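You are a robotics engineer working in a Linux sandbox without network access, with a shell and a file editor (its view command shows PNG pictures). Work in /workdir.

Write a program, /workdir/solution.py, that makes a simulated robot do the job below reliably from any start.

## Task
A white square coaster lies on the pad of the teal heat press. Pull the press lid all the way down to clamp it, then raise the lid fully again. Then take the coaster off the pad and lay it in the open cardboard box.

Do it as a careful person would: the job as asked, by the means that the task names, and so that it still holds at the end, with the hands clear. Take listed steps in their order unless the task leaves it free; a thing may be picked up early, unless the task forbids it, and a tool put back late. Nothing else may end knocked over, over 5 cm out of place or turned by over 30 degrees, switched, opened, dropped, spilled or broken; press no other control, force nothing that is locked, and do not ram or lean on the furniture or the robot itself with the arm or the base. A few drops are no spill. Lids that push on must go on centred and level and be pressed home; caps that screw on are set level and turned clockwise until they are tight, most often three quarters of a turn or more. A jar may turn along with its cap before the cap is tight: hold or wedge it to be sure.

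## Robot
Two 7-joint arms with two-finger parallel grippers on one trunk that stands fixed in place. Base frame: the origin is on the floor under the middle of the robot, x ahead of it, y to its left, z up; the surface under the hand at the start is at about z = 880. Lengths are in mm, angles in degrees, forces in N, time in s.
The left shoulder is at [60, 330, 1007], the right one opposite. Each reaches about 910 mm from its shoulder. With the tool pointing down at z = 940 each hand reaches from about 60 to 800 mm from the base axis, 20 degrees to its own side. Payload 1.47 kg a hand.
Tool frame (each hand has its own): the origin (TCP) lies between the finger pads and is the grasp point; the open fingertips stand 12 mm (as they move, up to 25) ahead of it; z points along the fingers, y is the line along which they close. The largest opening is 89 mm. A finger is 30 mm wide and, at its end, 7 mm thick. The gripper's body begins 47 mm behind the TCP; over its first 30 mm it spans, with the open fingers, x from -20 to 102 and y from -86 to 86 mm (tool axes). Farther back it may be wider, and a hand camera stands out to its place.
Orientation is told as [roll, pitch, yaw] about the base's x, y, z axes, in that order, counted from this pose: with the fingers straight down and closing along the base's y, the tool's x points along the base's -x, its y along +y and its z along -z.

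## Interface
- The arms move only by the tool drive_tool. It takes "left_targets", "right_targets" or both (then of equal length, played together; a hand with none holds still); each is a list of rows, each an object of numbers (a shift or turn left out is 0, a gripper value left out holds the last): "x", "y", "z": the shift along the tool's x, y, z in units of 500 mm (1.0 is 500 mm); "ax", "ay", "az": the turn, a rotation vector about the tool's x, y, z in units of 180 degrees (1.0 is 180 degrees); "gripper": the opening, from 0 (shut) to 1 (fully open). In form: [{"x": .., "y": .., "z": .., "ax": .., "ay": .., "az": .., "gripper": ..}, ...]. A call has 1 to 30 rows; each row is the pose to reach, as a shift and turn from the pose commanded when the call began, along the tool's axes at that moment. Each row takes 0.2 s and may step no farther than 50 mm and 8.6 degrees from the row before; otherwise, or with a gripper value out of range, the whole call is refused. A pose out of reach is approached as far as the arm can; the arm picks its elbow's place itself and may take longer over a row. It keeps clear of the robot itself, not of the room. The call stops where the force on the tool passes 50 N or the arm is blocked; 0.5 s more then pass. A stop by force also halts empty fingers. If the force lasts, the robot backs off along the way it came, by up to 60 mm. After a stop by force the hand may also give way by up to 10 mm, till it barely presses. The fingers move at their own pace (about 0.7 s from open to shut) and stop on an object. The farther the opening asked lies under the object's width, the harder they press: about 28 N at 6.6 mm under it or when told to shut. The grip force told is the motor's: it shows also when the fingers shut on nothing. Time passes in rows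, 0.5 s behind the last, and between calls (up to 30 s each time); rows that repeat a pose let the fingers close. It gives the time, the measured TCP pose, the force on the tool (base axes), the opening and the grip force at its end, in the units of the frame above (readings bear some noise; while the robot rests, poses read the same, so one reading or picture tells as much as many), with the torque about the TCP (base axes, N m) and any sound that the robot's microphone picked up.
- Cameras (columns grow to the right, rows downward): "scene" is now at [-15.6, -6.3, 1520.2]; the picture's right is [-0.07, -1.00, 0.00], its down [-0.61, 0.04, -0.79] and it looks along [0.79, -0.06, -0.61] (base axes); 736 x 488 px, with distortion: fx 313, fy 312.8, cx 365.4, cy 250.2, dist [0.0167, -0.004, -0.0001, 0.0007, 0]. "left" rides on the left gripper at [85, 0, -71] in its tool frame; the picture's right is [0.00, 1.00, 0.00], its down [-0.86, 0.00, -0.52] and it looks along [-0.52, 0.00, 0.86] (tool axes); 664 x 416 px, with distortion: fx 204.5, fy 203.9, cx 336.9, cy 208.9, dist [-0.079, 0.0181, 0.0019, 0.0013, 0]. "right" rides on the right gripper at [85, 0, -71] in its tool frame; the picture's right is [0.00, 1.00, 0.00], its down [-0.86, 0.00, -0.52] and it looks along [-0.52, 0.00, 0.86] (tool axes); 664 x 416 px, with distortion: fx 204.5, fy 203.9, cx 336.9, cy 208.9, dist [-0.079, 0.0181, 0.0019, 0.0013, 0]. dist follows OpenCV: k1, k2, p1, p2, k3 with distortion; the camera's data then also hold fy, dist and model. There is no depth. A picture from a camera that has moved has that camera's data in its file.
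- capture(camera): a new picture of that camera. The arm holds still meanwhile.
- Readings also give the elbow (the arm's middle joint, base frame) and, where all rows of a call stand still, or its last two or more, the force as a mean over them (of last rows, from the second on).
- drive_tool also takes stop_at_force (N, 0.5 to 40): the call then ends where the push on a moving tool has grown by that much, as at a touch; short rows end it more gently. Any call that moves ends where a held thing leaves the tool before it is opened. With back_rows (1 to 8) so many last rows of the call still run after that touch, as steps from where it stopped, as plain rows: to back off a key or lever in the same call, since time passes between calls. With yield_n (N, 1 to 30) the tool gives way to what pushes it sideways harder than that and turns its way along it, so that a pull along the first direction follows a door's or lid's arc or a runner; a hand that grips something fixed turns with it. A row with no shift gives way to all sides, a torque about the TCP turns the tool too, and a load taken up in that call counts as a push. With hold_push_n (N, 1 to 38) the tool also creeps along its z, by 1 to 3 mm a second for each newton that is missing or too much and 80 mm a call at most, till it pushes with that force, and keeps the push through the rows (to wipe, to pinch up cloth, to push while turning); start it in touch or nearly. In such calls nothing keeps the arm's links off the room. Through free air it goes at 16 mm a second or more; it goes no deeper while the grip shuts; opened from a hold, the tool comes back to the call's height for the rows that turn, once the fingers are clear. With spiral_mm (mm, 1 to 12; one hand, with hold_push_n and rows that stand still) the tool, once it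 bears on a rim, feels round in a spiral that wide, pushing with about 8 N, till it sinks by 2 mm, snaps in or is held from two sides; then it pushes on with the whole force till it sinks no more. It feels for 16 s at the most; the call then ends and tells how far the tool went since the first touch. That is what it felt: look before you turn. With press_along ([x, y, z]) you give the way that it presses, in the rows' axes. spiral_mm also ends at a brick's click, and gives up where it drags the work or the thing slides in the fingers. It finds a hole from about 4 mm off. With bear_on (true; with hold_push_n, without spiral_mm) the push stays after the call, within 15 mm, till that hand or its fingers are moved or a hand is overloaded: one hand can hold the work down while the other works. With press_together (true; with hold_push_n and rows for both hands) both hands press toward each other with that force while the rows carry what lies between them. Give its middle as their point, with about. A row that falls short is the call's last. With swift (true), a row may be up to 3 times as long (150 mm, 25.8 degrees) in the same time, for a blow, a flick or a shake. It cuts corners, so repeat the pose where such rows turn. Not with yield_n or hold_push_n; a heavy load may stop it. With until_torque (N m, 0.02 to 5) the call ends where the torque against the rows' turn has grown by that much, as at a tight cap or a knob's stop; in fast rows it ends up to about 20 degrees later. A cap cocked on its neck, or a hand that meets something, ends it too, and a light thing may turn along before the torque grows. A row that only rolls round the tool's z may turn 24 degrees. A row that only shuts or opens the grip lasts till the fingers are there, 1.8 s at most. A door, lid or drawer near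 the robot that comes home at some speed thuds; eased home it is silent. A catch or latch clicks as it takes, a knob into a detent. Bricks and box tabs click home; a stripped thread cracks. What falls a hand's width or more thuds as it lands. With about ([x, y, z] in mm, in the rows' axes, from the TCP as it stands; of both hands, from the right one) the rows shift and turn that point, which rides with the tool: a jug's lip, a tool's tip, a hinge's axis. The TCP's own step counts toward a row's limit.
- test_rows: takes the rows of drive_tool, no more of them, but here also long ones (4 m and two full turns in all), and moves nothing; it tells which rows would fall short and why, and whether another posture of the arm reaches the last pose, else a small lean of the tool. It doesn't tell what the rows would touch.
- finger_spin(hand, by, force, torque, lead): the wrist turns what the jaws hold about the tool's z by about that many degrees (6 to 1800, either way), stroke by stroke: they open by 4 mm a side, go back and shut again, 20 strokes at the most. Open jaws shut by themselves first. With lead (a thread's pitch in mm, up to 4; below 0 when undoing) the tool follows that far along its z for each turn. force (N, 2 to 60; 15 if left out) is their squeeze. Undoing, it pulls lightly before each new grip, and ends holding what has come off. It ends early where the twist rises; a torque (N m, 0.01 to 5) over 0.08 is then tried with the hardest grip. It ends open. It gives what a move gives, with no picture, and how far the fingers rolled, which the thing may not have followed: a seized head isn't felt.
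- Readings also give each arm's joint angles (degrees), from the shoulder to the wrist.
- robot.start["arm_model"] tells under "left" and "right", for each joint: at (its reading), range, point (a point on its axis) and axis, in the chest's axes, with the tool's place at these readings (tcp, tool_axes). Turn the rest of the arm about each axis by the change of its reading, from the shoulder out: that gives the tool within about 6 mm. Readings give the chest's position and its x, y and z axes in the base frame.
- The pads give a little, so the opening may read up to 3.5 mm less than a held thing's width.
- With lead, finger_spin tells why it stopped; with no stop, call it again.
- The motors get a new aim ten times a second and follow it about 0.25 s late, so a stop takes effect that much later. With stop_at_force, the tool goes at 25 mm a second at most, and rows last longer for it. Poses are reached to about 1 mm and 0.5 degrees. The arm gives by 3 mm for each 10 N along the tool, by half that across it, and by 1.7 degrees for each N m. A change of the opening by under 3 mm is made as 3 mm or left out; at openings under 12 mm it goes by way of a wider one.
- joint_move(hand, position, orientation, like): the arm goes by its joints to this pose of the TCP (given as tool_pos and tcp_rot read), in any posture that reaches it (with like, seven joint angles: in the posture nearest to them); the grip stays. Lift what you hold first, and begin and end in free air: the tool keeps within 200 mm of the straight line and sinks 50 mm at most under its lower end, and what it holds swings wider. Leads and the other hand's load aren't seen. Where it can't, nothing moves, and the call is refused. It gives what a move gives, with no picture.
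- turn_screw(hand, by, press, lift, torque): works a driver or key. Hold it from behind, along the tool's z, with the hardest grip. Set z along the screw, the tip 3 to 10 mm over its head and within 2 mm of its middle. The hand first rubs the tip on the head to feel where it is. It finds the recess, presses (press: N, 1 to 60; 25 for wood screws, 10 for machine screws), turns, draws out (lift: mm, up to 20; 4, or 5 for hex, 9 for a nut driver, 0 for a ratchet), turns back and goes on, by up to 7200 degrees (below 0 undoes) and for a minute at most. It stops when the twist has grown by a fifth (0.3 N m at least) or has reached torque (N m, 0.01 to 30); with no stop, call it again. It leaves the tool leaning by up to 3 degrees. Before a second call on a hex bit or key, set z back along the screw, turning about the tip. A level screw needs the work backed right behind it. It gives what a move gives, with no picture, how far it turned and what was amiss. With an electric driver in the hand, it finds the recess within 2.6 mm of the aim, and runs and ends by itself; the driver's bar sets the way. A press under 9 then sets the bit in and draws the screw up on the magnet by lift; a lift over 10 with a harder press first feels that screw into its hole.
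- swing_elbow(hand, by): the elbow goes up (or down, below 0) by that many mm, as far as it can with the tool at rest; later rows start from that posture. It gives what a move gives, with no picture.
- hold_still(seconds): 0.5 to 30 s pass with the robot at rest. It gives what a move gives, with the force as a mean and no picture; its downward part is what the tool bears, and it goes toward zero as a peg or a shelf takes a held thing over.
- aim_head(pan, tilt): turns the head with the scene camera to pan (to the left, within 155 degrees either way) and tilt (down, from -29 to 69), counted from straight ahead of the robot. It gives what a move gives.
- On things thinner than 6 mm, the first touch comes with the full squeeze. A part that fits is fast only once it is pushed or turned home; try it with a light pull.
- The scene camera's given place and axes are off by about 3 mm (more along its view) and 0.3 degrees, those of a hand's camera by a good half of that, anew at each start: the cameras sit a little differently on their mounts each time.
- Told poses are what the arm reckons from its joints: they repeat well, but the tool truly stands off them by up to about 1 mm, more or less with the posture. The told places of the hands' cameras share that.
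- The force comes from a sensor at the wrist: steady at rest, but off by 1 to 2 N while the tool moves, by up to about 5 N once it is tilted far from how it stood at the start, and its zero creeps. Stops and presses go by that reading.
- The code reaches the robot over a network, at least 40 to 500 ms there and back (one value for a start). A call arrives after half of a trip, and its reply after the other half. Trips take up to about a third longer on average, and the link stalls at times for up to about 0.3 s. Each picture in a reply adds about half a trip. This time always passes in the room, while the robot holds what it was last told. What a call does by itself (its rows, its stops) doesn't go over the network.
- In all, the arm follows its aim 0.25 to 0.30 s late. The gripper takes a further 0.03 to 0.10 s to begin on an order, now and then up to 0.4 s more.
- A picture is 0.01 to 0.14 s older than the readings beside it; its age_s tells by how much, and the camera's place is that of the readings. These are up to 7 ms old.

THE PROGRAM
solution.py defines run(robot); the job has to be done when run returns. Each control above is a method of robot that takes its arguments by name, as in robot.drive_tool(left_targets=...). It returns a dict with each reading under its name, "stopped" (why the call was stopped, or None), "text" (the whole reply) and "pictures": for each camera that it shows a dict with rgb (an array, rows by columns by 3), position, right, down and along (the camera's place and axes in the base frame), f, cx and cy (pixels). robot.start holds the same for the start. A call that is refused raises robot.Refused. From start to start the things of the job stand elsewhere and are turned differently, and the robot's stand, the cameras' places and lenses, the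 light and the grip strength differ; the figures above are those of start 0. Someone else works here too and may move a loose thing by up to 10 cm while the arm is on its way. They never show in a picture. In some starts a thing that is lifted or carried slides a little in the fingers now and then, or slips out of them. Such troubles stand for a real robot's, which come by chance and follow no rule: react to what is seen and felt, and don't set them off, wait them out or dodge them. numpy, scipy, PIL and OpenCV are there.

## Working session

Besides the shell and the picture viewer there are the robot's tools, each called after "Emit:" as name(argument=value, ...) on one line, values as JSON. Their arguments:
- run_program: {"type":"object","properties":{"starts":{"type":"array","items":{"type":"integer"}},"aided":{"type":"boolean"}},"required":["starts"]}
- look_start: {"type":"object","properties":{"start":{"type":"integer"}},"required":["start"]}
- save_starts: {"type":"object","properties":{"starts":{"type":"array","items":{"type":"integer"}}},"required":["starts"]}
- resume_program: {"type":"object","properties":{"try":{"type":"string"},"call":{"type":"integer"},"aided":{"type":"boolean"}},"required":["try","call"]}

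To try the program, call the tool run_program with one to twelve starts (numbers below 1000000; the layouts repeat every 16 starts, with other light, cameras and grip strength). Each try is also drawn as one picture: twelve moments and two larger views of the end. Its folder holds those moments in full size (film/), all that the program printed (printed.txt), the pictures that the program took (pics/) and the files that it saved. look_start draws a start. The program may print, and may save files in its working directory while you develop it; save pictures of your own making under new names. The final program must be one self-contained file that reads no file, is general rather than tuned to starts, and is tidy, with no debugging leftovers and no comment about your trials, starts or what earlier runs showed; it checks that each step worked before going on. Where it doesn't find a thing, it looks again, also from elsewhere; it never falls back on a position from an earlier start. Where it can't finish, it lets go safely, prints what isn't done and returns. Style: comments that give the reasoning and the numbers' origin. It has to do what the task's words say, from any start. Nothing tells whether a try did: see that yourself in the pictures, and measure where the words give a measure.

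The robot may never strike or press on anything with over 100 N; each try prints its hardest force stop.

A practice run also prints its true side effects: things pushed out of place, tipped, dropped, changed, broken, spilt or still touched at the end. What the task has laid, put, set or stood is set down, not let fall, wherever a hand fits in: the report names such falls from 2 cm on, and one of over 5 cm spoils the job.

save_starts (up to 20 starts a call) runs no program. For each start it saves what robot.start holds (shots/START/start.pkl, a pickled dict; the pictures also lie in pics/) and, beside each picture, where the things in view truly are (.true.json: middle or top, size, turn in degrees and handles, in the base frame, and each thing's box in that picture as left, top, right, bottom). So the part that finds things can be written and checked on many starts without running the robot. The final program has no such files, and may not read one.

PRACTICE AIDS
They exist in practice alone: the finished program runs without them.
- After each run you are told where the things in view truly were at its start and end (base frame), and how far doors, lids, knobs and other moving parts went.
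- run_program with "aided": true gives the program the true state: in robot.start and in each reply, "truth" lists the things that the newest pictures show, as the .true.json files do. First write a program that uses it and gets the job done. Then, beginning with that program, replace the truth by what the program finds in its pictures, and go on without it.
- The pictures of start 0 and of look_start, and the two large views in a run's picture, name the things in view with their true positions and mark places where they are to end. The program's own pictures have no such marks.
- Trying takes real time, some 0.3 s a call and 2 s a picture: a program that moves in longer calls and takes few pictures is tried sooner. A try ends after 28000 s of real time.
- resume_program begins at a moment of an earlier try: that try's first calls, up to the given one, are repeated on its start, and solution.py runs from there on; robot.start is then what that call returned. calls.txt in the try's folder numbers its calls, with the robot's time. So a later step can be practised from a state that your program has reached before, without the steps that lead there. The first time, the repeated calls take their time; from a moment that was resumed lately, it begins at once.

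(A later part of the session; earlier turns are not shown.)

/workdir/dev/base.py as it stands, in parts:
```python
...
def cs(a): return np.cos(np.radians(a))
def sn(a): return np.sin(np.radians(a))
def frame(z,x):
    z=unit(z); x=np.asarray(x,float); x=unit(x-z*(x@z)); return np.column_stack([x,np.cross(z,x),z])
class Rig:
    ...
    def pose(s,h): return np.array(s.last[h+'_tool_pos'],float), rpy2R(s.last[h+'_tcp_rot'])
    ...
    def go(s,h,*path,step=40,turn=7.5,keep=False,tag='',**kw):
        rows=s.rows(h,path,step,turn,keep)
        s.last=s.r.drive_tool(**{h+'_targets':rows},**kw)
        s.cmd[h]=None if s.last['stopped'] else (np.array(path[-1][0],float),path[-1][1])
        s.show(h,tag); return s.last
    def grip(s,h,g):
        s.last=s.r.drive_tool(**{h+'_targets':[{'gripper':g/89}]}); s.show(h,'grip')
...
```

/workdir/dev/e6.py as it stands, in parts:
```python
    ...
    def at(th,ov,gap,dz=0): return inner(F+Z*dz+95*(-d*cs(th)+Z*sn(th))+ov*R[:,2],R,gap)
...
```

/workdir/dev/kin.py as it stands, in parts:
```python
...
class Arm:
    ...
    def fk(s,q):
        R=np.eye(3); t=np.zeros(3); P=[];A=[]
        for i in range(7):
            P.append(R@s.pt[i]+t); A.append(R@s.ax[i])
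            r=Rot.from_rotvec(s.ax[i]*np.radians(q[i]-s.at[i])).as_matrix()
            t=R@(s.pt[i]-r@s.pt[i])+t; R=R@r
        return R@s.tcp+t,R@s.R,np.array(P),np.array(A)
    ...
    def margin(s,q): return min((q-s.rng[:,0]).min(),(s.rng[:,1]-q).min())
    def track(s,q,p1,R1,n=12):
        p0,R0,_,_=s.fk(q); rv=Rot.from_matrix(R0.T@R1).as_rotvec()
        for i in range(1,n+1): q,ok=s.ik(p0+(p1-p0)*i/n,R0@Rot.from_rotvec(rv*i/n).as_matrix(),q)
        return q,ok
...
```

```bash
cd /workdir; d=$(ls -d runs/* | tail -1); sed -n '10,200p' $d/printed.txt | sed 's/ T=.*gap/ gap/; s/ q=.*el=/ el=/' | cut -c1-170
```

```text
touch t=18.5 r p=[384.7, 170.3, 969.4] r=[55.0, -0.1, -89.8] F=[0.0, 1.0, 0.7] gap=19.9 gf=0.0 el=[123, -213, 1273] stopped in row 7 (right hand): the force on the tool c
heel [395.42810853 170.28811632 941.13504739]
ov 12.43232435940319
under t=20.6 r p=[410.2, 169.2, 969.7] r=[55.0, -0.1, -90.4] F=[-0.1, 1.5, 0.0] gap=19.9 gf=0.0 el=[131, -210, 1270]  
   coaster [461.0, 170.0, 957.0] 0.0 0 in tool [ 1.2 18.7 48.9] overlap 23.6
grip t=22.0 r p=[409.8, 169.9, 973.6] r=[55.9, 0.0, -90.4] F=[-0.8, 0.7, 3.6] gap=10.8 gf=28.1 el=[130, -210, 1270]  
   coaster [464.0, 170.0, 961.0] 0.0 5 in tool [ 0.5 20.  51.9] overlap 20.6
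lift t=23.5 r p=[413.6, 169.4, 994.0] r=[54.8, 0.1, -89.9] F=[-0.4, 1.1, 3.4] gap=7.6 gf=27.5 el=[127, -218, 1274]  
   coaster [467.0, 170.0, 972.0] 0.0 18 in tool [ 0.5 12.8 56.3] overlap 16.2
lift t=25.3 r p=[427.9, 170.2, 1018.8] r=[54.2, -0.4, -89.9] F=[0.1, 1.6, -0.2] gap=4.0 gf=25.4 el=[128, -221, 1276]  
   coaster [476.0, 171.0, 985.0] 0.0 35 in tool [ 1.   0.7 58.8] overlap 13.7
rear t=27.8 r p=[464.6, 170.6, 1066.0] r=[9.8, 0.1, -89.8] F=[0.0, 0.4, -0.2] gap=4.0 gf=25.9 el=[202, -185, 1225]  
   coaster [476.0, 171.0, 1002.0] -1.0 80 in tool [ 0.2  0.3 65. ] overlap 7.5
touch t=29.4 r p=[464.7, 170.5, 1065.9] r=[10.0, 0.1, -89.8] F=[0.2, 0.5, 0.3] gap=4.0 gf=25.8 el=[201, -186, 1226] stopped in row 3 (right hand): the force on the tool c
grip t=30.5 r p=[464.7, 170.5, 1065.9] r=[10.0, 0.1, -89.8] F=[-0.1, 0.4, 0.2] gap=12.0 gf=0.1 el=[201, -186, 1226]  
deep t=32.2 r p=[468.1, 170.5, 1044.0] r=[10.0, 0.1, -89.8] F=[0.0, 0.5, 0.1] gap=12.0 gf=0.1 el=[203, -190, 1227]  
grip t=33.3 r p=[468.1, 170.5, 1044.0] r=[10.0, 0.1, -89.8] F=[0.3, 0.6, 0.2] gap=4.0 gf=25.5 el=[203, -190, 1227]  
lifted t=34.6 r p=[448.1, 170.4, 1074.3] r=[10.0, 0.1, -89.8] F=[0.5, 0.2, -0.6] gap=4.0 gf=25.9 el=[193, -191, 1234]  
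   coaster [456.0, 171.0, 1032.0] 0.0 80 in tool [ 0.5  0.4 43. ] overlap 29.5
over t=37.7 r p=[455.8, -103.4, 1069.2] r=[14.9, 0.0, -59.1] F=[0.3, 0.7, -0.4] gap=4.0 gf=25.9 el=[25, -333, 1303]  
   coaster [465.0, -98.0, 1028.0] 30.0 75 in tool [-0.1 -0.3 42.6] overlap 29.9
   truth [('ress lid', [615.0, 170.0, 1147.0], 64.8, None, None), ('transfer', [465.0, -98.0, 1028.0], None, 30.0, 75)]
   truth [('ress lid', [615.0, 170.0, 1147.0], 64.8, None, None), ('transfer', [465.0, -98.0, 1028.0], None, 30.0, 75)]
down t=40.2 r p=[456.6, -102.9, 981.7] r=[14.9, 0.0, -59.2] F=[0.1, 0.5, -0.2] gap=4.0 gf=25.7 el=[41, -328, 1304]  
touch t=42.0 r p=[456.8, -102.9, 972.0] r=[15.0, 0.0, -59.3] F=[0.2, 0.7, 0.2] gap=4.0 gf=25.5 el=[44, -326, 1304] stopped in row 6 (right hand): the force on the tool ch
   coaster [466.0, -97.0, 930.0] 30.0 75 in tool [ 0.4 -0.3 43.4] overlap 29.1
D 29.43159450877495
open t=43.2 r p=[455.7, -103.8, 971.7] r=[14.9, 0.0, -58.7] F=[0.0, 0.6, 0.0] gap=16.0 gf=0.0 el=[43, -327, 1304]  
   coaster [463.0, -99.0, 929.0] 31.0 70 in tool [ 0.3 -2.5 43.5] overlap 29.0
th60 t=44.9 r p=[443.7, -110.1, 968.5] r=[15.0, 0.0, -58.7] F=[0.0, 0.6, 0.0] gap=23.9 gf=0.2 el=[31, -332, 1303]  
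   coaster [456.0, -103.0, 926.0] 31.0 59 in tool [-0.3  2.7 44.7] overlap 27.8
th45 t=46.5 r p=[430.0, -119.5, 960.5] r=[15.3, -0.3, -59.2] F=[-0.1, 0.4, 0.1] gap=35.9 gf=0.2 el=[17, -337, 1301]  
   coaster [451.0, -106.0, 915.0] 31.0 38 in tool [ 1.1 12.1 50.5] overlap 22.0
th30 t=48.0 r p=[421.2, -124.2, 946.8] r=[14.9, 0.0, -59.3] F=[0.0, 0.5, 0.1] gap=48.1 gf=0.1 el=[13, -339, 1301]  
   coaster [443.0, -111.0, 886.0] 31.0 0 in tool [ 0.2  9.  65.3] overlap 7.2
th20 t=49.5 r p=[415.7, -127.0, 935.0] r=[15.1, 0.2, -58.7] F=[0.3, 0.7, 0.0] gap=51.1 gf=0.0 el=[12, -340, 1301]  
   coaster [443.0, -111.0, 886.0] 31.0 0 in tool [-0.7 17.8 55.5] overlap 17.0
th12 t=50.9 r p=[411.2, -130.3, 925.7] r=[15.0, 0.2, -59.2] F=[0.1, 0.5, 0.1] gap=51.1 gf=0.0 el=[11, -340, 1300]  
   coaster [443.0, -111.0, 886.0] 31.0 0 in tool [ 0.2 25.7 48. ] overlap 24.5
back t=52.7 r p=[404.8, -133.7, 926.0] r=[14.8, -0.2, -58.7] F=[0.3, 0.6, 0.1] gap=51.1 gf=0.1 el=[4, -343, 1299]  
   coaster [443.0, -111.0, 886.0] 31.0 0 in tool [-0.3 32.7 50. ] overlap 22.5
up t=54.6 r p=[404.1, -135.6, 1045.6] r=[15.3, 0.2, -59.2] F=[0.1, 0.6, 0.2] gap=51.1 gf=0.1 el=[-30, -359, 1289]  
   coaster [443.0, -111.0, 886.0] 31.0 0 in tool [  0.7   2.3 166.1] overlap -93.6
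```

```bash
cd /workdir; cat > dev/k2.py <<'EOF'
from kin import *
np.set_printoptions(precision=0,suppress=True)
for s in (0,2):
    st=pickle.load(open(f'/workdir/shots/{s}/start.pkl','rb')); a=Arm('left',st); print(s,st['left_elbow'],st['left_joint angles'], a.ax[0])
    for piv in [(705,220,1005),(755,220,1005),(705,120,1005),(755,120,1005)]:
        piv=np.array(piv,float)
        for side in (1,-1):
            q=a.at.copy(); out=[]
            for ang,back in [(65,70),(65,0),(30,0),(0,0)]:
                al=45-20*ang/65; z=np.array([cs(al),0,-sn(al)])
                q,ok=a.track(q,piv+310*np.array([-cs(ang+6),0,sn(ang+6)])-z*(3+back),frame(z,-side*Y))
                out.append((ok,q.copy(),a.fk(q)[2][3],round(a.margin(q))))
            if min(o[3] for o in out)>-10: print(piv,side,*out[1],'|',*out[3])
EOF
cd dev; python3 k2.py
```

```text
0 [78.1, 531.9, 1225.0] [87.1, -51.3, -32.7, 97.0, -31.0, 125.1, -133.8] [ 0.  0. -1.]
[ 705.  220. 1005.] 1 True [ 64. -26. -38. 111. -62.  38. -37.] [  49.  428. 1288.] 70 | True [ 54. -60. -22. 162. -61.  52. -24.] [ -59.  529. 1194.] 19
[ 755.  220. 1005.] 1 True [ 73. -18. -51. 104. -56.  32. -42.] [  82.  397. 1296.] 77 | True [ 57. -50. -31. 155. -68.  45. -22.] [ -24.  508. 1231.] 26
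[ 705.  120. 1005.] 1 True [ 63. -15. -30. 104. -59.  40. -30.] [  70.  369. 1302.] 77 | True [ 63. -41. -15. 152. -59.  50.  -8.] [   3.  472. 1263.] 29
[ 755.  120. 1005.] 1 True [ 69.  -5. -42.  97. -50.  34. -37.] [  97.  332. 1302.] 84 | True [ 67. -33. -25. 146. -65.  46.  -9.] [  32.  451. 1278.] 35
2 [6.8, 183.1, 1259.8] [-60.7, -40.3, 28.6, 99.1, 20.2, 116.1, 151.0] [ 0.  0. -1.]
[ 705.  220. 1005.] -1 True [-40. -29.  44. 115.  24.  22.  86.] [  -1.  231. 1281.] 66 | True [-11. -67.  37. 165.  37.  35.  87.] [-183.  250. 1159.] 16
[ 755.  220. 1005.] -1 True [-51. -20.  55. 107.  16.  20.  91.] [  48.  246. 1292.] 74 | True [-17. -52.  39. 159.  36.  25.  85.] [-129.  239. 1219.] 22
[ 705.  120. 1005.] -1 True [-52. -35.  60. 108.  23.  26.  97.] [   7.  187. 1263.] 73 | True [-14. -63.  53. 154.  38.  35. 102.] [-170.  232. 1169.] 27
[ 755.  120. 1005.] -1 True [-66. -28.  73. 100.  17.  24. 101.] [  56.  196. 1273.] 74 | True [-21. -51.  55. 150.  34.  27. 101.] [-120.  216. 1215.] 31
```

```bash
cd /workdir; cat > dev/e7.py <<'EOF'
def slant(d,a):
    z=d*cs(a)-Z*sn(a)
    return frame(z,np.cross(Z,d))
def reach(gap): return 25+np.sqrt(62**2-(gap/2-6)**2)-62
def heel(P,R,gap=0): return P-reach(gap)*R[:,2]+(7+gap/2)*R[:,1], R, gap
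def inner(P,R,gap): return P-reach(gap)*R[:,2]+gap/2*R[:,1], R, gap
KNOWN={}
def see(g,cam,name=None):
    r=g.r.capture(camera=cam)
    for t in r['truth']:
        old=KNOWN.get(t['name']); KNOWN[t['name']]=t
        k='centre' if 'centre' in t else 'top'
        if old and t['name'] not in('heat press lid','coaster with transfer','sticker pouch') and np.linalg.norm(np.subtract(old[k],t[k]))>4: print('   MOVED',t['name'],old[k],t[k],old.get('yaw'),t.get('yaw'))
    if name: pickle.dump((r['pictures'][cam],{k:v for k,v in g.last.items() if k not in('pictures','truth')},dict(KNOWN)),open(f'{name}_{cam}.pkl','wb'))
    return r
def rel(g,h,name=None):
    r=see(g,h,name)
    t=[t for t in r['truth'] if t['name']=='coaster with transfer']
    if not t: print('   not seen'); return
    t=t[0]; p,R=g.pose(h); v=R.T@(np.array(t['centre'])-p)
    print('   coaster',t['centre'],t['yaw'],t['tilt'],'in tool',v.round(1),'overlap',round(25-(v[2]-47.5),1))
def run(robot):
    g=Rig(robot)
    for t in robot.start['truth']: KNOWN[t['name']]=t
    h='left'
    piv=np.array(KNOWN['heat press lid']['pivot'])
    side=1 if robot.start['left_joint angles'][6]<0 else -1
    home=g.pose(h)
    def at(ang,back=0):
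        a=45-20*ang/65
        z=np.array([cs(a),0,-sn(a)])
        return piv+310*np.array([-cs(ang+6),0,sn(ang+6)])-z*(3+back),frame(z,-side*Y)
    g.go(h,(*at(65,80),46),tag='pre')
    see(g,'left','pre'); rel(g,'right','pre'); see(g,'scene','pre')
    g.go(h,at(65),step=20,tag='in')
    g.grip(h,0)
    g.go(h,*[at(a) for a in np.arange(62,1,-4)],keep=True,tag='down')
    g.go(h,*[at(a) for a in np.arange(1,-3.1,-1)],keep=True,tag='clamp')
    see(g,'right','shut');see(g,'scene','shut')
    g.go(h,*[at(a) for a in np.arange(0,64.1,4)],keep=True,tag='raise')
    g.go(h,*[at(a) for a in (65,66,66.5)],keep=True,tag='stop')
    g.go(h,at(65.3),keep=True,tag='ease')
    g.grip(h,46)
    g.go(h,at(65,80),tag='out')
    see(g,'left','open')
    g.go(h,((300,piv[1]+230,1330),home[1],0),tag='park')
    h='right'
    rel(g,h,'parked'); see(g,'scene','parked'); see(g,'left','parked')
    c=np.array(KNOWN['coaster with transfer']['centre'])
    padx=piv[0]-165
    d=X
    R=slant(d,55)
    top=c+2*Z+d*5
    g.go(h,heel(top+150*Z-130*d-150*Y,R),turn=8,tag='pre')
    g.go(h,heel(top+70*Z-50*d,R),tag='look')
    rel(g,h,'look')
    c=np.array(KNOWN['coaster with transfer']['centre']); top=c+2*Z+d*5
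    g.go(h,heel(top+8*Z,R),tag='above')
    rel(g,h,'above')
    g.go(h,heel(top-8*Z,R),step=2,stop_at_force=3,tag='touch')
    p,_=g.pose(h)
    g.go(h,(p-d*(c[0]-padx+82),R),step=10,tag='drag',hold_push_n=4,press_along=list(R.T@-Z))
    p,_=g.pose(h)
    g.go(h,(p+40*Z-30*d,R),tag='up')
    rel(g,h,'slid')
    c=np.array(KNOWN['coaster with transfer']['centre'])
    near=c-d*47.5-2*Z
    a0=35; R=slant(d,a0); gap=20
    g.go(h,heel(near-d*15+20*Z,R,gap),heel(near-d*15-5*Z,R,gap),tag='front')
    rel(g,h,'front')
    g.go(h,heel(near-d*15-22*Z,R,gap),step=2,stop_at_force=3,tag='touch')
    p,Rm=g.pose(h); hb=p+25*Rm[:,2]-(7+gap/2)*Rm[:,1]; print('heel',hb)
    hb[:2]=near[:2]; hb[2]+=1.0
    tipz=hb[2]+7*cs(a0); ov=(near[2]-tipz)/sn(a0); print('ov',ov)
    far=near+d*(95+4)
    def arc(th,al,ov,gap=gap):
        R=slant(d,al); return inner(far+95*(-d*cs(th)+Z*sn(th))+ov*R[:,2],R,gap)
    g.go(h,heel(hb-d*15,R,gap),arc(0,a0,ov),step=5,tag='under')
    g.grip(h,0)
    gp=g.last[h+'_finger_gap']
    far=far+2*d
    g.go(h,*[arc(t,a0,ov,4+(gp-4)*max(0,1-t/35))[:2] for t in (6,12,18,24,30,35)],tag='lift')
    rel(g,h)
    far0=far+1*Z
    path=[]
    for k in np.linspace(0,1,8)[1:]:
        far=far0-d*30*k; t=35+45*k; path.append(arc(t,t,ov,4)[:2])
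    g.go(h,*path,tag='rear')
    rel(g,h,'rear')
    p,R=g.pose(h)
    g.go(h,(p-20*Z,R),step=2,stop_at_force=2,tag='touch')
    g.grip(h,12)
    p,R=g.pose(h)
    g.go(h,(p+R[:,2]*22,R),step=5,tag='deep')
    g.grip(h,0)
    p,R=g.pose(h)
    g.go(h,(p+30*Z-20*d,R),step=15,tag='lifted')
    rel(g,h,'lifted'); see(g,'scene','lifted')
    def plan():
        box=KNOWN['mailer']
        b=np.array(box['top']); yaw=(box['yaw']+45)%90-45
        W=162 if abs((box['yaw']-yaw+90)%180-90)<1 else 142
        d=np.array([cs(yaw),sn(yaw),0])
        return b+d*W/2,d,slant(d,78)
    F,d,R=plan(); be=78; D=33
    def at(th,ov,gap,dz=0,m=0): return inner(F-d*m+Z*dz+95*(-d*cs(th)+Z*sn(th))+ov*R[:,2],R,gap)
    p,_=g.pose(h)
    q=at(be,D,4,85,10)[0]
    g.go(h,(np.array([p[0]-20,p[1]-150,p[2]]),slant(X,80)),step=30,tag='half')
    rel(g,h)
    g.go(h,(q,R),step=30,tag='over')
    rel(g,h,'over'); see(g,'scene','over'); see(g,'left','over')
    F,d,R=plan()
    g.go(h,at(be,D,4,85,10)[:2],at(be,D,4,15,10)[:2],step=20,tag='down')
    rel(g,h,'down')
    g.go(h,at(be,D,4,-25,10)[:2],step=3,stop_at_force=2,tag='touch')
    rel(g,h)
    p,_=g.pose(h); D=95-(p[2]-25*sn(be)-2*cs(be)-884)/sn(be); print('D',D)
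    g.go(h,at(be,D,4,0,10)[:2]+(16,),tag='open')
    g.go(h,*[at(th,ov,gp,0,m) for th,ov,gp,m in [(60,30,24,8),(45,27,34,1),(30,24,44,0)]],step=7,tag='th30'); rel(g,h)
    g.go(h,*[at(th,ov,gp,0,m) for th,ov,gp,m in [(20,20,52,0),(12,15,56,0)]],step=5,tag='th12'); rel(g,h)
    p,_=g.pose(h)
    g.go(h,(p-d*12,R),step=3,tag='back'); rel(g,h)
    g.go(h,(p-d*12+Z*120,R),step=25,tag='up'); rel(g,h,'end'); see(g,'scene','end')
EOF
cat dev/base.py dev/e7.py > solution.py
```

```text
(no output)
```

Emit:
run_program(starts=[1,2,5,12], aided=true)

```text
start 1: the program ran to its end; ended at 90 s after 65 calls; force stops 0; side effects: none; picture: runs/008_start1/film.png
truly, at the start (base frame, mm): heat press lid middle [615.0, 170.0, 1148.0], turned to 65.0 degrees (shut 0.0, open 65.0); coaster with transfer middle [540.0, 170.0, 957.0], turned 0.0 degrees; mailer top [321.0, -103.0, 884.0], turned -62.0 degrees; badge press lever middle [424.0, 555.0, 1183.0], turned to -0.0 degrees (shut 0.0, open 70.0); heat press  switch middle [338.0, 280.0, 913.0], turned to -0.0 degrees (shut 0.0, open 38.0); sticker pouch middle [300.0, -370.0, 882.0], turned -91.0 degrees; badge press upper die middle [430.0, 600.0, 1008.0], slid to -0.0 (shut 0.0, open 46.0); impulse sealer bar middle [608.0, -440.0, 997.0], turned to -0.0 degrees (shut 0.0, open 18.0); sticker pouch middle [300.0, -500.0, 882.0], turned -86.0 degrees; open mailer box middle [321.0, -103.0, 905.0], turned -62.0 degrees; impulse sealer timer knob middle [461.0, -550.0, 909.0], turned to 0.0 degrees (shut 0.0, open 270.0); heat press middle [550.0, 170.0, 945.0], turned -90.0 degrees; impulse sealer middle [570.0, -450.0, 922.0], turned -90.0 degrees
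truly, at the end (base frame, mm): heat press lid middle [615.0, 170.0, 1147.0], turned to 64.7 degrees (shut 0.0, open 65.0); coaster with transfer middle [346.0, -91.0, 886.0], turned 28.0 degrees; mailer top [325.0, -100.0, 884.0], turned -62.0 degrees; open mailer box middle [325.0, -100.0, 905.0], turned -62.0 degrees; badge press lever middle [424.0, 555.0, 1183.0], turned to -0.0 degrees (shut 0.0, open 70.0); sticker pouch middle [300.0, -370.0, 882.0], turned -91.0 degrees; heat press middle [550.0, 170.0, 945.0], turned -90.0 degrees; badge press upper die middle [430.0, 600.0, 1008.0], slid to -0.0 (shut 0.0, open 46.0); heat press  switch middle [338.0, 280.0, 913.0], turned to -0.0 degrees (shut 0.0, open 38.0); sticker pouch middle [300.0, -500.0, 882.0], turned -86.0 degrees; impulse sealer bar middle [608.0, -440.0, 997.0], turned to -0.0 degrees (shut 0.0, open 18.0); impulse sealer middle [570.0, -450.0, 922.0], turned -90.0 degrees
truly, parts that move: heat press lid turns from 0 (shut) to 65 (open) degrees: 65 at the start, 0 to 65 on the way, 64.7 at the end; badge press lever turns from 0 (shut) to 70 (open) degrees: -0 at the start, -0 to -0 on the way, -0 at the end; heat press  switch turns from 0 (shut) to 38 (open) degrees: -0 at the start, -0 to -0 on the way, -0 at the end; badge press upper die slides from 0 (shut) to 46 (open) mm: -0 at the start, -0 to -0 on the way, -0 at the end; impulse sealer bar turns from 0 (shut) to 18 (open) degrees: -0 at the start, -0 to -0 on the way, -0 at the end; impulse sealer timer knob turns from 0 (shut) to 270 (open) degrees: 0 at the start, 0 to 0 on the way, 0 at the end
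168.1, 1066.9] r=[9.9, -0.1, -90.0] F=[0.8, -0.7, -0.6] T=[0.11, 0.1, 0.01] gap=3.9 gf=20.7 q=[39, 30, 26, 64, -21, 84, -28] el=[192, -194, 1237]  
   coaster [452.0, 169.0, 1032.0] 0.0 80 in tool [ 1.  -0.8 35.3] overlap 37.2
half t=70.7 r p=[427.1, 17.9, 1067.6] r=[9.9, 0.0, -90.1] F=[0.6, -0.6, -0.5] T=[0.09, 0.08, 0.01] gap=3.9 gf=20.5 q=[23, -1, 24, 103, -7, 71, -42] el=[93, -293, 1301]  
   coaster [433.0, 19.0, 1032.0] 0.0 80 in tool [ 1.1 -0.3 36.1] overlap 36.4
over t=73.0 r p=[360.5, -81.6, 1053.8] r=[12.3, 0.2, -61.9] F=[0.4, -0.4, -0.5] T=[0.06, 0.06, 0.0] gap=3.9 gf=21.3 q=[26, -28, 12, 132, 4, 63, -82] el=[-27, -360, 1290]  
   coaster [367.0, -78.0, 1018.0] 29.0 78 in tool [-0.  -0.4 36.6] overlap 35.9
down t=76.0 r p=[360.7, -82.2, 985.2] r=[12.1, -0.3, -62.0] F=[0.1, -0.5, -0.8] T=[0.08, 0.0, 0.0] gap=3.9 gf=20.8 q=[26, -26, 13, 142, 4, 52, -81] el=[-18, -355, 1293]  
   coaster [367.0, -79.0, 949.0] 27.0 78 in tool [ 0.1 -0.7 36.9] overlap 35.6
touch t=78.8 r p=[361.1, -82.2, 966.9] r=[12.1, -0.2, -62.0] F=[0.0, -0.5, 0.0] T=[0.14, -0.01, 0.0] gap=3.9 gf=20.8 q=[26, -24, 13, 144, 4, 48, -81] el=[-13, -352, 1295] stopped in row 8 (right hand): the force on the tool changed by as much as  
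   coaster [367.0, -79.0, 931.0] 27.0 78 in tool [ 0.2 -1.  36.5] overlap 36.0
D 35.67307780902911
open t=80.2 r p=[360.9, -81.3, 966.7] r=[11.6, 0.0, -62.0] F=[0.0, -0.1, 0.0] T=[0.01, 0.0, -0.01] gap=16.0 gf=0.0 q=[26, -24, 13, 143, 4, 49, -81] el=[-11, -352, 1295]  
th30 t=82.8 r p=[329.9, -98.1, 935.4] r=[12.3, 0.3, -62.0] F=[0.3, -0.3, 0.2] T=[0.03, 0.09, 0.01] gap=44.0 gf=0.3 q=[28, -30, 13, 153, 6, 44, -81] el=[-36, -368, 1286]  
   coaster [348.0, -90.0, 909.0] 28.0 29 in tool [-1.5 13.7 30. ] overlap 42.5
th12 t=85.0 r p=[324.6, -101.2, 915.1] r=[12.0, -0.2, -62.0] F=[0.3, -0.1, 0.2] T=[0.02, 0.05, -0.01] gap=56.0 gf=0.2 q=[28, -29, 14, 156, 6, 41, -80] el=[-32, -365, 1288]  
   coaster [346.0, -91.0, 886.0] 28.0 0 in tool [-0.9 17.1 33.4] overlap 39.1
back t=87.0 r p=[314.4, -107.3, 915.3] r=[11.6, 0.0, -61.9] F=[0.1, -0.6, -0.1] T=[0.09, 0.02, 0.0] gap=56.0 gf=0.1 q=[29, -32, 14, 158, 6, 42, -81] el=[-42, -373, 1283]  
   coaster [346.0, -91.0, 886.0] 28.0 0 in tool [-0.5 28.9 35.9] overlap 36.6
up t=89.2 r p=[314.0, -106.9, 1035.6] r=[12.1, 0.1, -61.9] F=[0.3, -0.3, -0.1] T=[0.05, 0.04, 0.0] gap=56.0 gf=0.0 q=[30, -38, 11, 142, 5, 64, -81] el=[-68, -392, 1268]  
   coaster [346.0, -91.0, 886.0] 28.0 0 in tool [ -1.3   3.6 153.8] overlap -81.3

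start 2: the program ran to its end; ended at 92 s after 65 calls; force stops 0; side effects: none; picture: runs/008_start2/film.png
truly, at the start (base frame, mm): heat press lid middle [615.0, 220.0, 1148.0], turned to 65.0 degrees (shut 0.0, open 65.0); coaster with transfer middle [540.0, 220.0, 957.0], turned 0.0 degrees; mailer top [544.0, -100.0, 884.0], turned 13.0 degrees; badge press lever middle [424.0, 605.0, 1183.0], turned to -0.0 degrees (shut 0.0, open 70.0); heat press  switch middle [338.0, 330.0, 913.0], turned to -0.0 degrees (shut 0.0, open 38.0); sticker pouch middle [300.0, -320.0, 882.0], turned -91.0 degrees; sticker pouch middle [300.0, -450.0, 882.0], turned -86.0 degrees; impulse sealer bar middle [608.0, -390.0, 997.0], turned to -0.0 degrees (shut 0.0, open 18.0); impulse sealer timer knob middle [461.0, -500.0, 909.0], turned to 0.0 degrees (shut 0.0, open 270.0); heat press middle [550.0, 220.0, 945.0], turned -90.0 degrees; badge press upper die middle [430.0, 650.0, 1008.0], slid to -0.0 (shut 0.0, open 46.0); impulse sealer middle [570.0, -400.0, 922.0], turned -90.0 degrees
truly, at the end (base frame, mm): heat press lid middle [615.0, 220.0, 1148.0], turned to 65.0 degrees (shut 0.0, open 65.0); coaster with transfer middle [457.0, 219.0, 957.0], turned 0.0 degrees; mailer top [547.0, -99.0, 884.0], turned 13.0 degrees; open mailer box middle [547.0, -99.0, 905.0], turned 13.0 degrees; badge press lever middle [424.0, 605.0, 1183.0], turned to -0.0 degrees (shut 0.0, open 70.0); impulse sealer bar middle [608.0, -390.0, 997.0], turned to -0.0 degrees (shut 0.0, open 18.0); impulse sealer middle [570.0, -400.0, 922.0], turned -90.0 degrees; heat press middle [550.0, 220.0, 945.0], turned -90.0 degrees; sticker pouch middle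 [300.0, -320.0, 882.0], turned -91.0 degrees; impulse sealer cord middle [787.0, -400.0, 973.0]; badge press upper die middle [430.0, 650.0, 1008.0], slid to -0.0 (shut 0.0, open 46.0); impulse sealer plug middle [821.0, -400.0, 1150.0], turned -90.0 degrees; impulse sealer timer knob middle [461.0, -500.0, 909.0], turned to 0.0 degrees (shut 0.0, open 270.0); heat press plug middle [821.0, 220.0, 1150.0], turned -90.0 degrees; heat press  switch middle [338.0, 330.0, 913.0], turned to -0.0 degrees (shut 0.0, open 38.0)
truly, parts that move: heat press lid turns from 0 (shut) to 65 (open) degrees: 65 at the start, 0 to 65 on the way, 65 at the end; badge press lever turns from 0 (shut) to 70 (open) degrees: -0 at the start, -0 to -0 on the way, -0 at the end; heat press  switch turns from 0 (shut) to 38 (open) degrees: -0 at the start, -0 to -0 on the way, -0 at the end; impulse sealer bar turns from 0 (shut) to 18 (open) degrees: -0 at the start, -0 to -0 on the way, -0 at the end; impulse sealer timer knob turns from 0 (shut) to 270 (open) degrees: 0 at the start, 0 to 0 on the way, 0 at the end; badge press upper die slides from 0 (shut) to 46 (open) mm: -0 at the start, -0 to -0 on the way, -0 at the end
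, 49, -28, 87, -25] el=[189, -148, 1205]  
lifted t=65.7 r p=[424.7, 218.4, 1107.3] r=[16.4, 0.0, -89.9] F=[-0.1, -0.4, 0.8] T=[0.06, 0.02, 0.01] gap=0.0 gf=22.2 q=[52, 38, 20, 44, -28, 92, -25] el=[180, -143, 1206]  
   coaster [457.0, 219.0, 957.0] 0.0 0 in tool [  0.5 -11.4 153.3] overlap -80.8
half t=68.7 r p=[404.6, 68.6, 1105.9] r=[10.1, 0.4, -90.2] F=[0.1, -0.2, 0.2] T=[0.02, 0.03, 0.0] gap=0.0 gf=22.2 q=[32, 5, 22, 91, -10, 79, -35] el=[111, -275, 1295]  
   coaster [457.0, 219.0, 957.0] 0.0 0 in tool [149.5  24.8 156.7] overlap -84.2
over t=71.9 r p=[599.1, -87.0, 1055.7] r=[12.0, -0.3, -77.0] F=[0.2, 0.0, 0.2] T=[0.01, 0.03, 0.0] gap=0.0 gf=22.9 q=[16, 13, 11, 90, -6, 66, -75] el=[169, -289, 1281]  
   coaster [457.0, 219.0, 957.0] 0.0 0 in tool [330.6 -88.3  80.4] overlap -7.9
down t=75.2 r p=[596.4, -87.3, 984.7] r=[12.1, 0.1, -77.0] F=[0.1, 0.1, 0.3] T=[-0.02, 0.03, -0.01] gap=0.0 gf=22.7 q=[15, 14, 11, 101, -6, 54, -74] el=[173, -289, 1279]  
   coaster [457.0, 219.0, 957.0] 0.0 0 in tool [329.8 -71.4  13.6] overlap 58.9
touch t=79.3 r p=[597.8, -88.2, 944.3] r=[12.1, 0.1, -77.0] F=[0.1, -0.2, 0.5] T=[0.03, 0.04, 0.0] gap=0.0 gf=22.3 q=[15, 16, 11, 104, -7, 48, -74] el=[183, -287, 1275]  
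   coaster [457.0, 219.0, 957.0] 0.0 0 in tool [331.  -64.  -26.1] overlap 98.6
D 58.7779752529788
open t=80.9 r p=[602.5, -86.3, 944.6] r=[12.0, -0.3, -77.0] F=[0.1, 0.2, 0.6] T=[-0.04, 0.03, -0.01] gap=16.0 gf=0.0 q=[16, 17, 11, 103, -8, 49, -73] el=[187, -285, 1272]  
th30 t=83.9 r p=[564.3, -95.2, 934.4] r=[11.6, 0.2, -77.0] F=[0.2, 0.2, 0.2] T=[-0.02, 0.05, 0.0] gap=44.0 gf=0.1 q=[15, 11, 11, 113, -6, 45, -73] el=[158, -293, 1285]  
   coaster [457.0, 219.0, 957.0] 0.0 0 in tool [330.4 -28.9 -27.8] overlap 100.3
th12 t=86.1 r p=[558.0, -97.3, 915.2] r=[12.2, 0.1, -76.7] F=[-0.2, -0.3, 0.5] T=[0.05, -0.01, 0.0] gap=56.0 gf=0.0 q=[15, 11, 11, 117, -7, 41, -73] el=[158, -293, 1286]  
   coaster [457.0, 219.0, 957.0] 0.0 0 in tool [331.1 -16.2 -45.7] overlap 118.2
back t=88.2 r p=[546.5, -99.7, 916.2] r=[12.1, -0.4, -77.3] F=[0.0, 0.1, 0.4] T=[-0.01, 0.03, -0.01] gap=56.0 gf=0.0 q=[15, 9, 11, 119, -7, 41, -71] el=[149, -295, 1289]  
   coaster [457.0, 219.0, 957.0] 0.0 0 in tool [330.3  -7.8 -45.8] overlap 118.3
up t=91.2 r p=[546.9, -100.0, 1034.4] r=[11.9, 0.3, -76.7] F=[0.2, -0.2, 0.6] T=[0.03, 0.05, 0.0] gap=56.0 gf=0.1 q=[14, 2, 12, 106, -3, 60, -76] el=[119, -303, 1298]  
   coaster [457.0, 219.0, 957.0] 0.0 0 in tool [330.7 -30.1  74.5] overlap -2.0

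start 5: the program ran to its end; ended at 70 s after 65 calls; force stops 0; side effects: none; picture: runs/008_start5/film.png
truly, at the start (base frame, mm): heat press lid middle [615.0, 220.0, 1148.0], turned to 65.0 degrees (shut 0.0, open 65.0); coaster with transfer middle [540.0, 220.0, 957.0], turned 0.0 degrees; mailer top [272.0, -40.0, 884.0], turned -92.0 degrees; badge press lever middle [424.0, 605.0, 1183.0], turned to -0.0 degrees (shut 0.0, open 70.0); heat press  switch middle [338.0, 330.0, 913.0], turned to -0.0 degrees (shut 0.0, open 38.0); sticker pouch middle [300.0, -320.0, 882.0], turned -91.0 degrees; sticker pouch middle [300.0, -450.0, 882.0], turned -86.0 degrees; impulse sealer bar middle [608.0, -390.0, 997.0], turned to -0.0 degrees (shut 0.0, open 18.0); impulse sealer timer knob middle [461.0, -500.0, 909.0], turned to 0.0 degrees (shut 0.0, open 270.0); heat press middle [550.0, 220.0, 945.0], turned -90.0 degrees; badge press upper die middle [430.0, 650.0, 1008.0], slid to -0.0 (shut 0.0, open 46.0); impulse sealer middle [570.0, -400.0, 922.0], turned -90.0 degrees; open mailer box middle [272.0, -40.0, 905.0], turned -92.0 degrees
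truly, at the end (base frame, mm): heat press lid middle [616.0, 220.0, 1148.0], turned to 65.0 degrees (shut 0.0, open 65.0); coaster with transfer middle [455.0, 219.0, 957.0], turned 0.0 degrees; mailer top [272.0, -40.0, 884.0], turned -92.0 degrees; open mailer box middle [272.0, -40.0, 905.0], turned -92.0 degrees; badge press lever middle [424.0, 605.0, 1183.0], turned to -0.0 degrees (shut 0.0, open 70.0); sticker pouch middle [300.0, -320.0, 882.0], turned -91.0 degrees; heat press  switch middle [338.0, 330.0, 913.0], turned to -0.0 degrees (shut 0.0, open 38.0); badge press upper die middle [430.0, 650.0, 1008.0], slid to -0.0 (shut 0.0, open 46.0); heat press middle [550.0, 220.0, 945.0], turned -90.0 degrees; sticker pouch middle [300.0, -450.0, 882.0], turned -86.0 degrees
truly, parts that move: heat press lid turns from 0 (shut) to 65 (open) degrees: 65 at the start, 0 to 65 on the way, 65 at the end; badge press lever turns from 0 (shut) to 70 (open) degrees: -0 at the start, -0 to -0 on the way, -0 at the end; heat press  switch turns from 0 (shut) to 38 (open) degrees: -0 at the start, -0 to -0 on the way, -0 at the end; impulse sealer bar turns from 0 (shut) to 18 (open) degrees: -0 at the start, -0 to -0 on the way, -0 at the end; impulse sealer timer knob turns from 0 (shut) to 270 (open) degrees: 0 at the start, 0 to 0 on the way, 0 at the end; badge press upper die slides from 0 (shut) to 46 (open) mm: -0 at the start, -0 to -0 on the way, -0 at the end
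=[191, -150, 1205]  
lifted t=51.9 r p=[424.4, 217.9, 1104.1] r=[16.1, 0.1, -90.1] F=[-0.2, -0.1, 0.0] T=[0.03, -0.05, 0.01] gap=0.0 gf=16.5 q=[51, 38, 22, 45, -28, 92, -24] el=[182, -146, 1207]  
   coaster [455.0, 219.0, 957.0] 0.0 0 in tool [  0.9 -11.4 149.8] overlap -77.3
half t=54.1 r p=[405.0, 67.4, 1105.0] r=[10.0, 0.0, -89.9] F=[-0.3, 0.2, 0.0] T=[-0.03, -0.05, -0.01] gap=0.0 gf=15.8 q=[30, 5, 23, 91, -10, 79, -35] el=[113, -275, 1295]  
   coaster [455.0, 219.0, 957.0] 0.0 0 in tool [151.5  23.8 154.5] overlap -82.0
over t=55.8 r p=[317.0, -41.6, 1053.9] r=[11.6, 0.1, -91.8] F=[-0.3, -0.2, 0.1] T=[0.01, -0.04, -0.01] gap=0.0 gf=16.6 q=[30, -26, 19, 128, -1, 68, -40] el=[-19, -356, 1293]  
   coaster [455.0, 219.0, 957.0] 0.0 0 in tool [264.6 107.5 121.5] overlap -49.0
down t=57.7 r p=[317.3, -41.3, 984.7] r=[12.2, -0.2, -92.3] F=[0.0, -0.1, 0.0] T=[0.02, 0.0, 0.01] gap=0.0 gf=16.1 q=[30, -24, 21, 138, -2, 57, -37] el=[-12, -350, 1295]  
   coaster [455.0, 219.0, 957.0] 0.0 0 in tool [265.7 118.6  53. ] overlap 19.5
touch t=61.2 r p=[316.4, -41.4, 944.4] r=[12.2, -0.1, -91.8] F=[0.1, 0.1, -0.4] T=[-0.03, 0.0, 0.02] gap=0.0 gf=16.5 q=[30, -21, 22, 143, -3, 50, -36] el=[-3, -344, 1298]  
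   coaster [455.0, 219.0, 957.0] 0.0 0 in tool [264.6 130.2  14.8] overlap 57.7
D 58.67574119349227
open t=62.1 r p=[323.2, -41.8, 944.8] r=[12.0, 0.3, -92.3] F=[-0.1, 0.1, -0.1] T=[-0.01, -0.02, 0.0] gap=16.0 gf=0.0 q=[30, -20, 21, 142, -3, 49, -36] el=[1, -342, 1299]  
th30 t=65.0 r p=[282.1, -41.0, 934.9] r=[11.8, -0.4, -91.8] F=[0.0, -0.1, 0.0] T=[0.01, -0.01, 0.01] gap=44.5 gf=0.0 q=[33, -25, 24, 147, 0, 50, -33] el=[-18, -355, 1293]  
   coaster [455.0, 219.0, 957.0] 0.0 0 in tool [265.1 166.1  10.2] overlap 62.3
th12 t=66.7 r p=[276.5, -39.9, 915.3] r=[12.0, 0.3, -91.9] F=[0.0, -0.1, 0.1] T=[0.02, -0.01, 0.01] gap=56.5 gf=0.1 q=[33, -24, 25, 150, 0, 46, -32] el=[-15, -352, 1294]  
   coaster [455.0, 219.0, 957.0] 0.0 0 in tool [264.9 174.5  -4.1] overlap 76.6
back t=68.2 r p=[264.5, -39.3, 915.4] r=[12.2, -0.1, -92.0] F=[-0.4, -0.2, 0.2] T=[0.03, -0.06, 0.02] gap=56.5 gf=0.1 q=[34, -25, 26, 150, 0, 47, -30] el=[-21, -357, 1292]  
   coaster [455.0, 219.0, 957.0] 0.0 0 in tool [264.7 186.2  -2.8] overlap 75.3
up t=69.9 r p=[264.8, -39.8, 1035.1] r=[11.9, -0.1, -91.9] F=[0.1, 0.1, -0.2] T=[-0.02, -0.02, -0.01] gap=56.5 gf=0.1 q=[35, -32, 21, 135, 1, 68, -35] el=[-43, -378, 1282]  
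   coaster [455.0, 219.0, 957.0] 0.0 0 in tool [265.1 161.6 113.4] overlap -40.9

start 12: the program ran to its end; ended at 82 s after 65 calls; force stops 0; side effects: none; picture: runs/008_start12/film.png
truly, at the start (base frame, mm): heat press lid middle [615.0, 120.0, 1148.0], turned to 65.0 degrees (shut 0.0, open 65.0); coaster with transfer middle [540.0, 120.0, 957.0], turned 0.0 degrees; mailer top [592.0, -196.0, 884.0], turned 114.0 degrees; badge press lever middle [424.0, 505.0, 1183.0], turned to -0.0 degrees (shut 0.0, open 70.0); badge press upper die middle [430.0, 550.0, 1008.0], slid to -0.0 (shut 0.0, open 46.0); heat press  switch middle [338.0, 230.0, 913.0], turned to -0.0 degrees (shut 0.0, open 38.0); sticker pouch middle [300.0, -420.0, 882.0], turned -91.0 degrees; impulse sealer bar middle [608.0, -490.0, 997.0], turned to -0.0 degrees (shut 0.0, open 18.0); sticker pouch middle [300.0, -550.0, 882.0], turned -86.0 degrees; impulse sealer middle [570.0, -500.0, 922.0], turned -90.0 degrees; impulse sealer timer knob middle [461.0, -600.0, 909.0], turned to 0.0 degrees (shut 0.0, open 270.0); heat press middle [550.0, 120.0, 945.0], turned -90.0 degrees; open mailer box middle [592.0, -196.0, 905.0], turned 114.0 degrees
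truly, at the end (base frame, mm): heat press lid middle [615.0, 120.0, 1147.0], turned to 64.8 degrees (shut 0.0, open 65.0); coaster with transfer middle [618.0, -184.0, 886.0], turned 24.0 degrees; mailer top [597.0, -194.0, 884.0], turned 114.0 degrees; open mailer box middle [597.0, -194.0, 905.0], turned 114.0 degrees; badge press lever middle [424.0, 505.0, 1183.0], turned to -0.0 degrees (shut 0.0, open 70.0); impulse sealer bar middle [608.0, -490.0, 997.0], turned to -0.0 degrees (shut 0.0, open 18.0); impulse sealer middle [570.0, -500.0, 922.0], turned -90.0 degrees; heat press middle [550.0, 120.0, 945.0], turned -90.0 degrees; impulse sealer cord middle [787.0, -500.0, 973.0]; sticker pouch middle [300.0, -420.0, 882.0], turned -91.0 degrees; impulse sealer plug middle [821.0, -500.0, 1150.0], turned -90.0 degrees; badge press upper die middle [430.0, 550.0, 1008.0], slid to -0.0 (shut 0.0, open 46.0); heat press plug middle [821.0, 120.0, 1150.0], turned -90.0 degrees; heat press  switch middle [338.0, 230.0, 913.0], turned to -0.0 degrees (shut 0.0, open 38.0); impulse sealer timer knob middle [461.0, -600.0, 909.0], turned to 0.0 degrees (shut 0.0, open 270.0)
truly, parts that move: heat press lid turns from 0 (shut) to 65 (open) degrees: 65 at the start, 0 to 65 on the way, 64.8 at the end; badge press lever turns from 0 (shut) to 70 (open) degrees: -0 at the start, -0 to -0 on the way, -0 at the end; badge press upper die slides from 0 (shut) to 46 (open) mm: -0 at the start, -0 to -0 on the way, -0 at the end; heat press  switch turns from 0 (shut) to 38 (open) degrees: -0 at the start, -0 to -0 on the way, -0 at the end; impulse sealer bar turns from 0 (shut) to 18 (open) degrees: -0 at the start, -0 to -0 on the way, -0 at the end; impulse sealer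 timer knob turns from 0 (shut) to 270 (open) degrees: 0 at the start, 0 to 0 on the way, 0 at the end
 [453.0, 119.0, 1032.0] 0.0 80 in tool [-0.1  0.5 38.6] overlap 33.9
half t=63.8 r p=[425.4, -30.7, 1069.2] r=[9.8, 0.2, -90.3] F=[0.1, -0.2, -0.5] T=[0.02, 0.0, 0.0] gap=4.1 gf=20.5 q=[25, -8, 16, 111, -4, 70, -47] el=[63, -313, 1304]  
   coaster [432.0, -31.0, 1031.0] 3.0 80 in tool [-0.4  0.  38.8] overlap 33.7
over t=66.6 r p=[634.0, -176.3, 1055.4] r=[12.3, -0.1, -66.0] F=[0.3, 0.3, -0.2] T=[-0.02, 0.03, 0.0] gap=4.1 gf=20.6 q=[11, 13, 3, 90, 1, 65, -100] el=[174, -304, 1281]  
   coaster [641.0, -174.0, 1017.0] 25.0 78 in tool [-0.7 -1.  39.1] overlap 33.4
down t=69.0 r p=[632.2, -178.7, 983.5] r=[11.8, 0.1, -66.1] F=[0.0, -0.2, -0.4] T=[0.04, 0.01, 0.02] gap=4.1 gf=20.9 q=[11, 14, 4, 100, 2, 54, -100] el=[180, -303, 1278]  
   coaster [639.0, -175.0, 946.0] 26.0 78 in tool [ 0.6 -0.1 38.3] overlap 34.2
touch t=71.5 r p=[632.8, -178.5, 968.6] r=[11.9, 0.0, -66.1] F=[0.2, 0.1, 0.2] T=[-0.06, 0.01, 0.01] gap=4.1 gf=21.0 q=[11, 15, 4, 101, 1, 52, -100] el=[184, -303, 1276] stopped in row 8 (right hand): the force on the tool changed by as much as  
   coaster [640.0, -175.0, 931.0] 25.0 78 in tool [ 0.3  0.1 38.4] overlap 34.1
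D 33.93509879775851
open t=73.1 r p=[632.8, -177.1, 968.9] r=[11.9, 0.0, -66.1] F=[0.3, 0.2, -0.1] T=[-0.03, 0.03, 0.0] gap=16.0 gf=0.1 q=[11, 15, 4, 101, 1, 52, -100] el=[184, -302, 1276]  
th30 t=75.6 r p=[601.7, -192.2, 934.9] r=[11.9, 0.0, -65.6] F=[-0.1, 0.1, 0.3] T=[-0.02, 0.03, 0.01] gap=44.5 gf=0.5 q=[10, 11, 4, 113, 2, 45, -102] el=[164, -308, 1285]  
   coaster [620.0, -183.0, 909.0] 24.0 30 in tool [ 0.8 14.7 29.6] overlap 42.9
th12 t=77.6 r p=[596.8, -194.4, 915.0] r=[11.9, 0.0, -66.1] F=[0.3, -0.1, -0.3] T=[0.0, 0.07, 0.02] gap=56.4 gf=0.6 q=[10, 11, 4, 116, 2, 42, -102] el=[166, -308, 1284]  
   MOVED mailer [593.0, -196.0, 884.0] [597.0, -194.0, 884.0] 114.0 114.0
   MOVED open mailer box [593.0, -196.0, 905.0] [597.0, -194.0, 905.0] 114.0 114.0
   coaster [618.0, -184.0, 886.0] 24.0 0 in tool [ 0.9 17.1 33.2] overlap 39.3
back t=79.5 r p=[584.6, -199.7, 915.0] r=[12.3, -0.2, -66.1] F=[0.4, -0.2, -0.5] T=[0.03, 0.03, 0.01] gap=56.4 gf=0.0 q=[10, 9, 4, 119, 2, 40, -102] el=[154, -310, 1289]  
   coaster [618.0, -184.0, 886.0] 24.0 0 in tool [ 0.9 29.9 36.2] overlap 36.3
up t=81.5 r p=[586.4, -199.3, 1035.4] r=[12.0, 0.1, -66.0] F=[0.5, 0.1, -0.6] T=[0.01, 0.07, 0.0] gap=56.4 gf=0.1 q=[9, 3, 4, 105, 2, 60, -102] el=[127, -315, 1297]  
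   coaster [618.0, -184.0, 886.0] 24.0 0 in tool [  0.9   3.3 153.4] overlap -80.9
```

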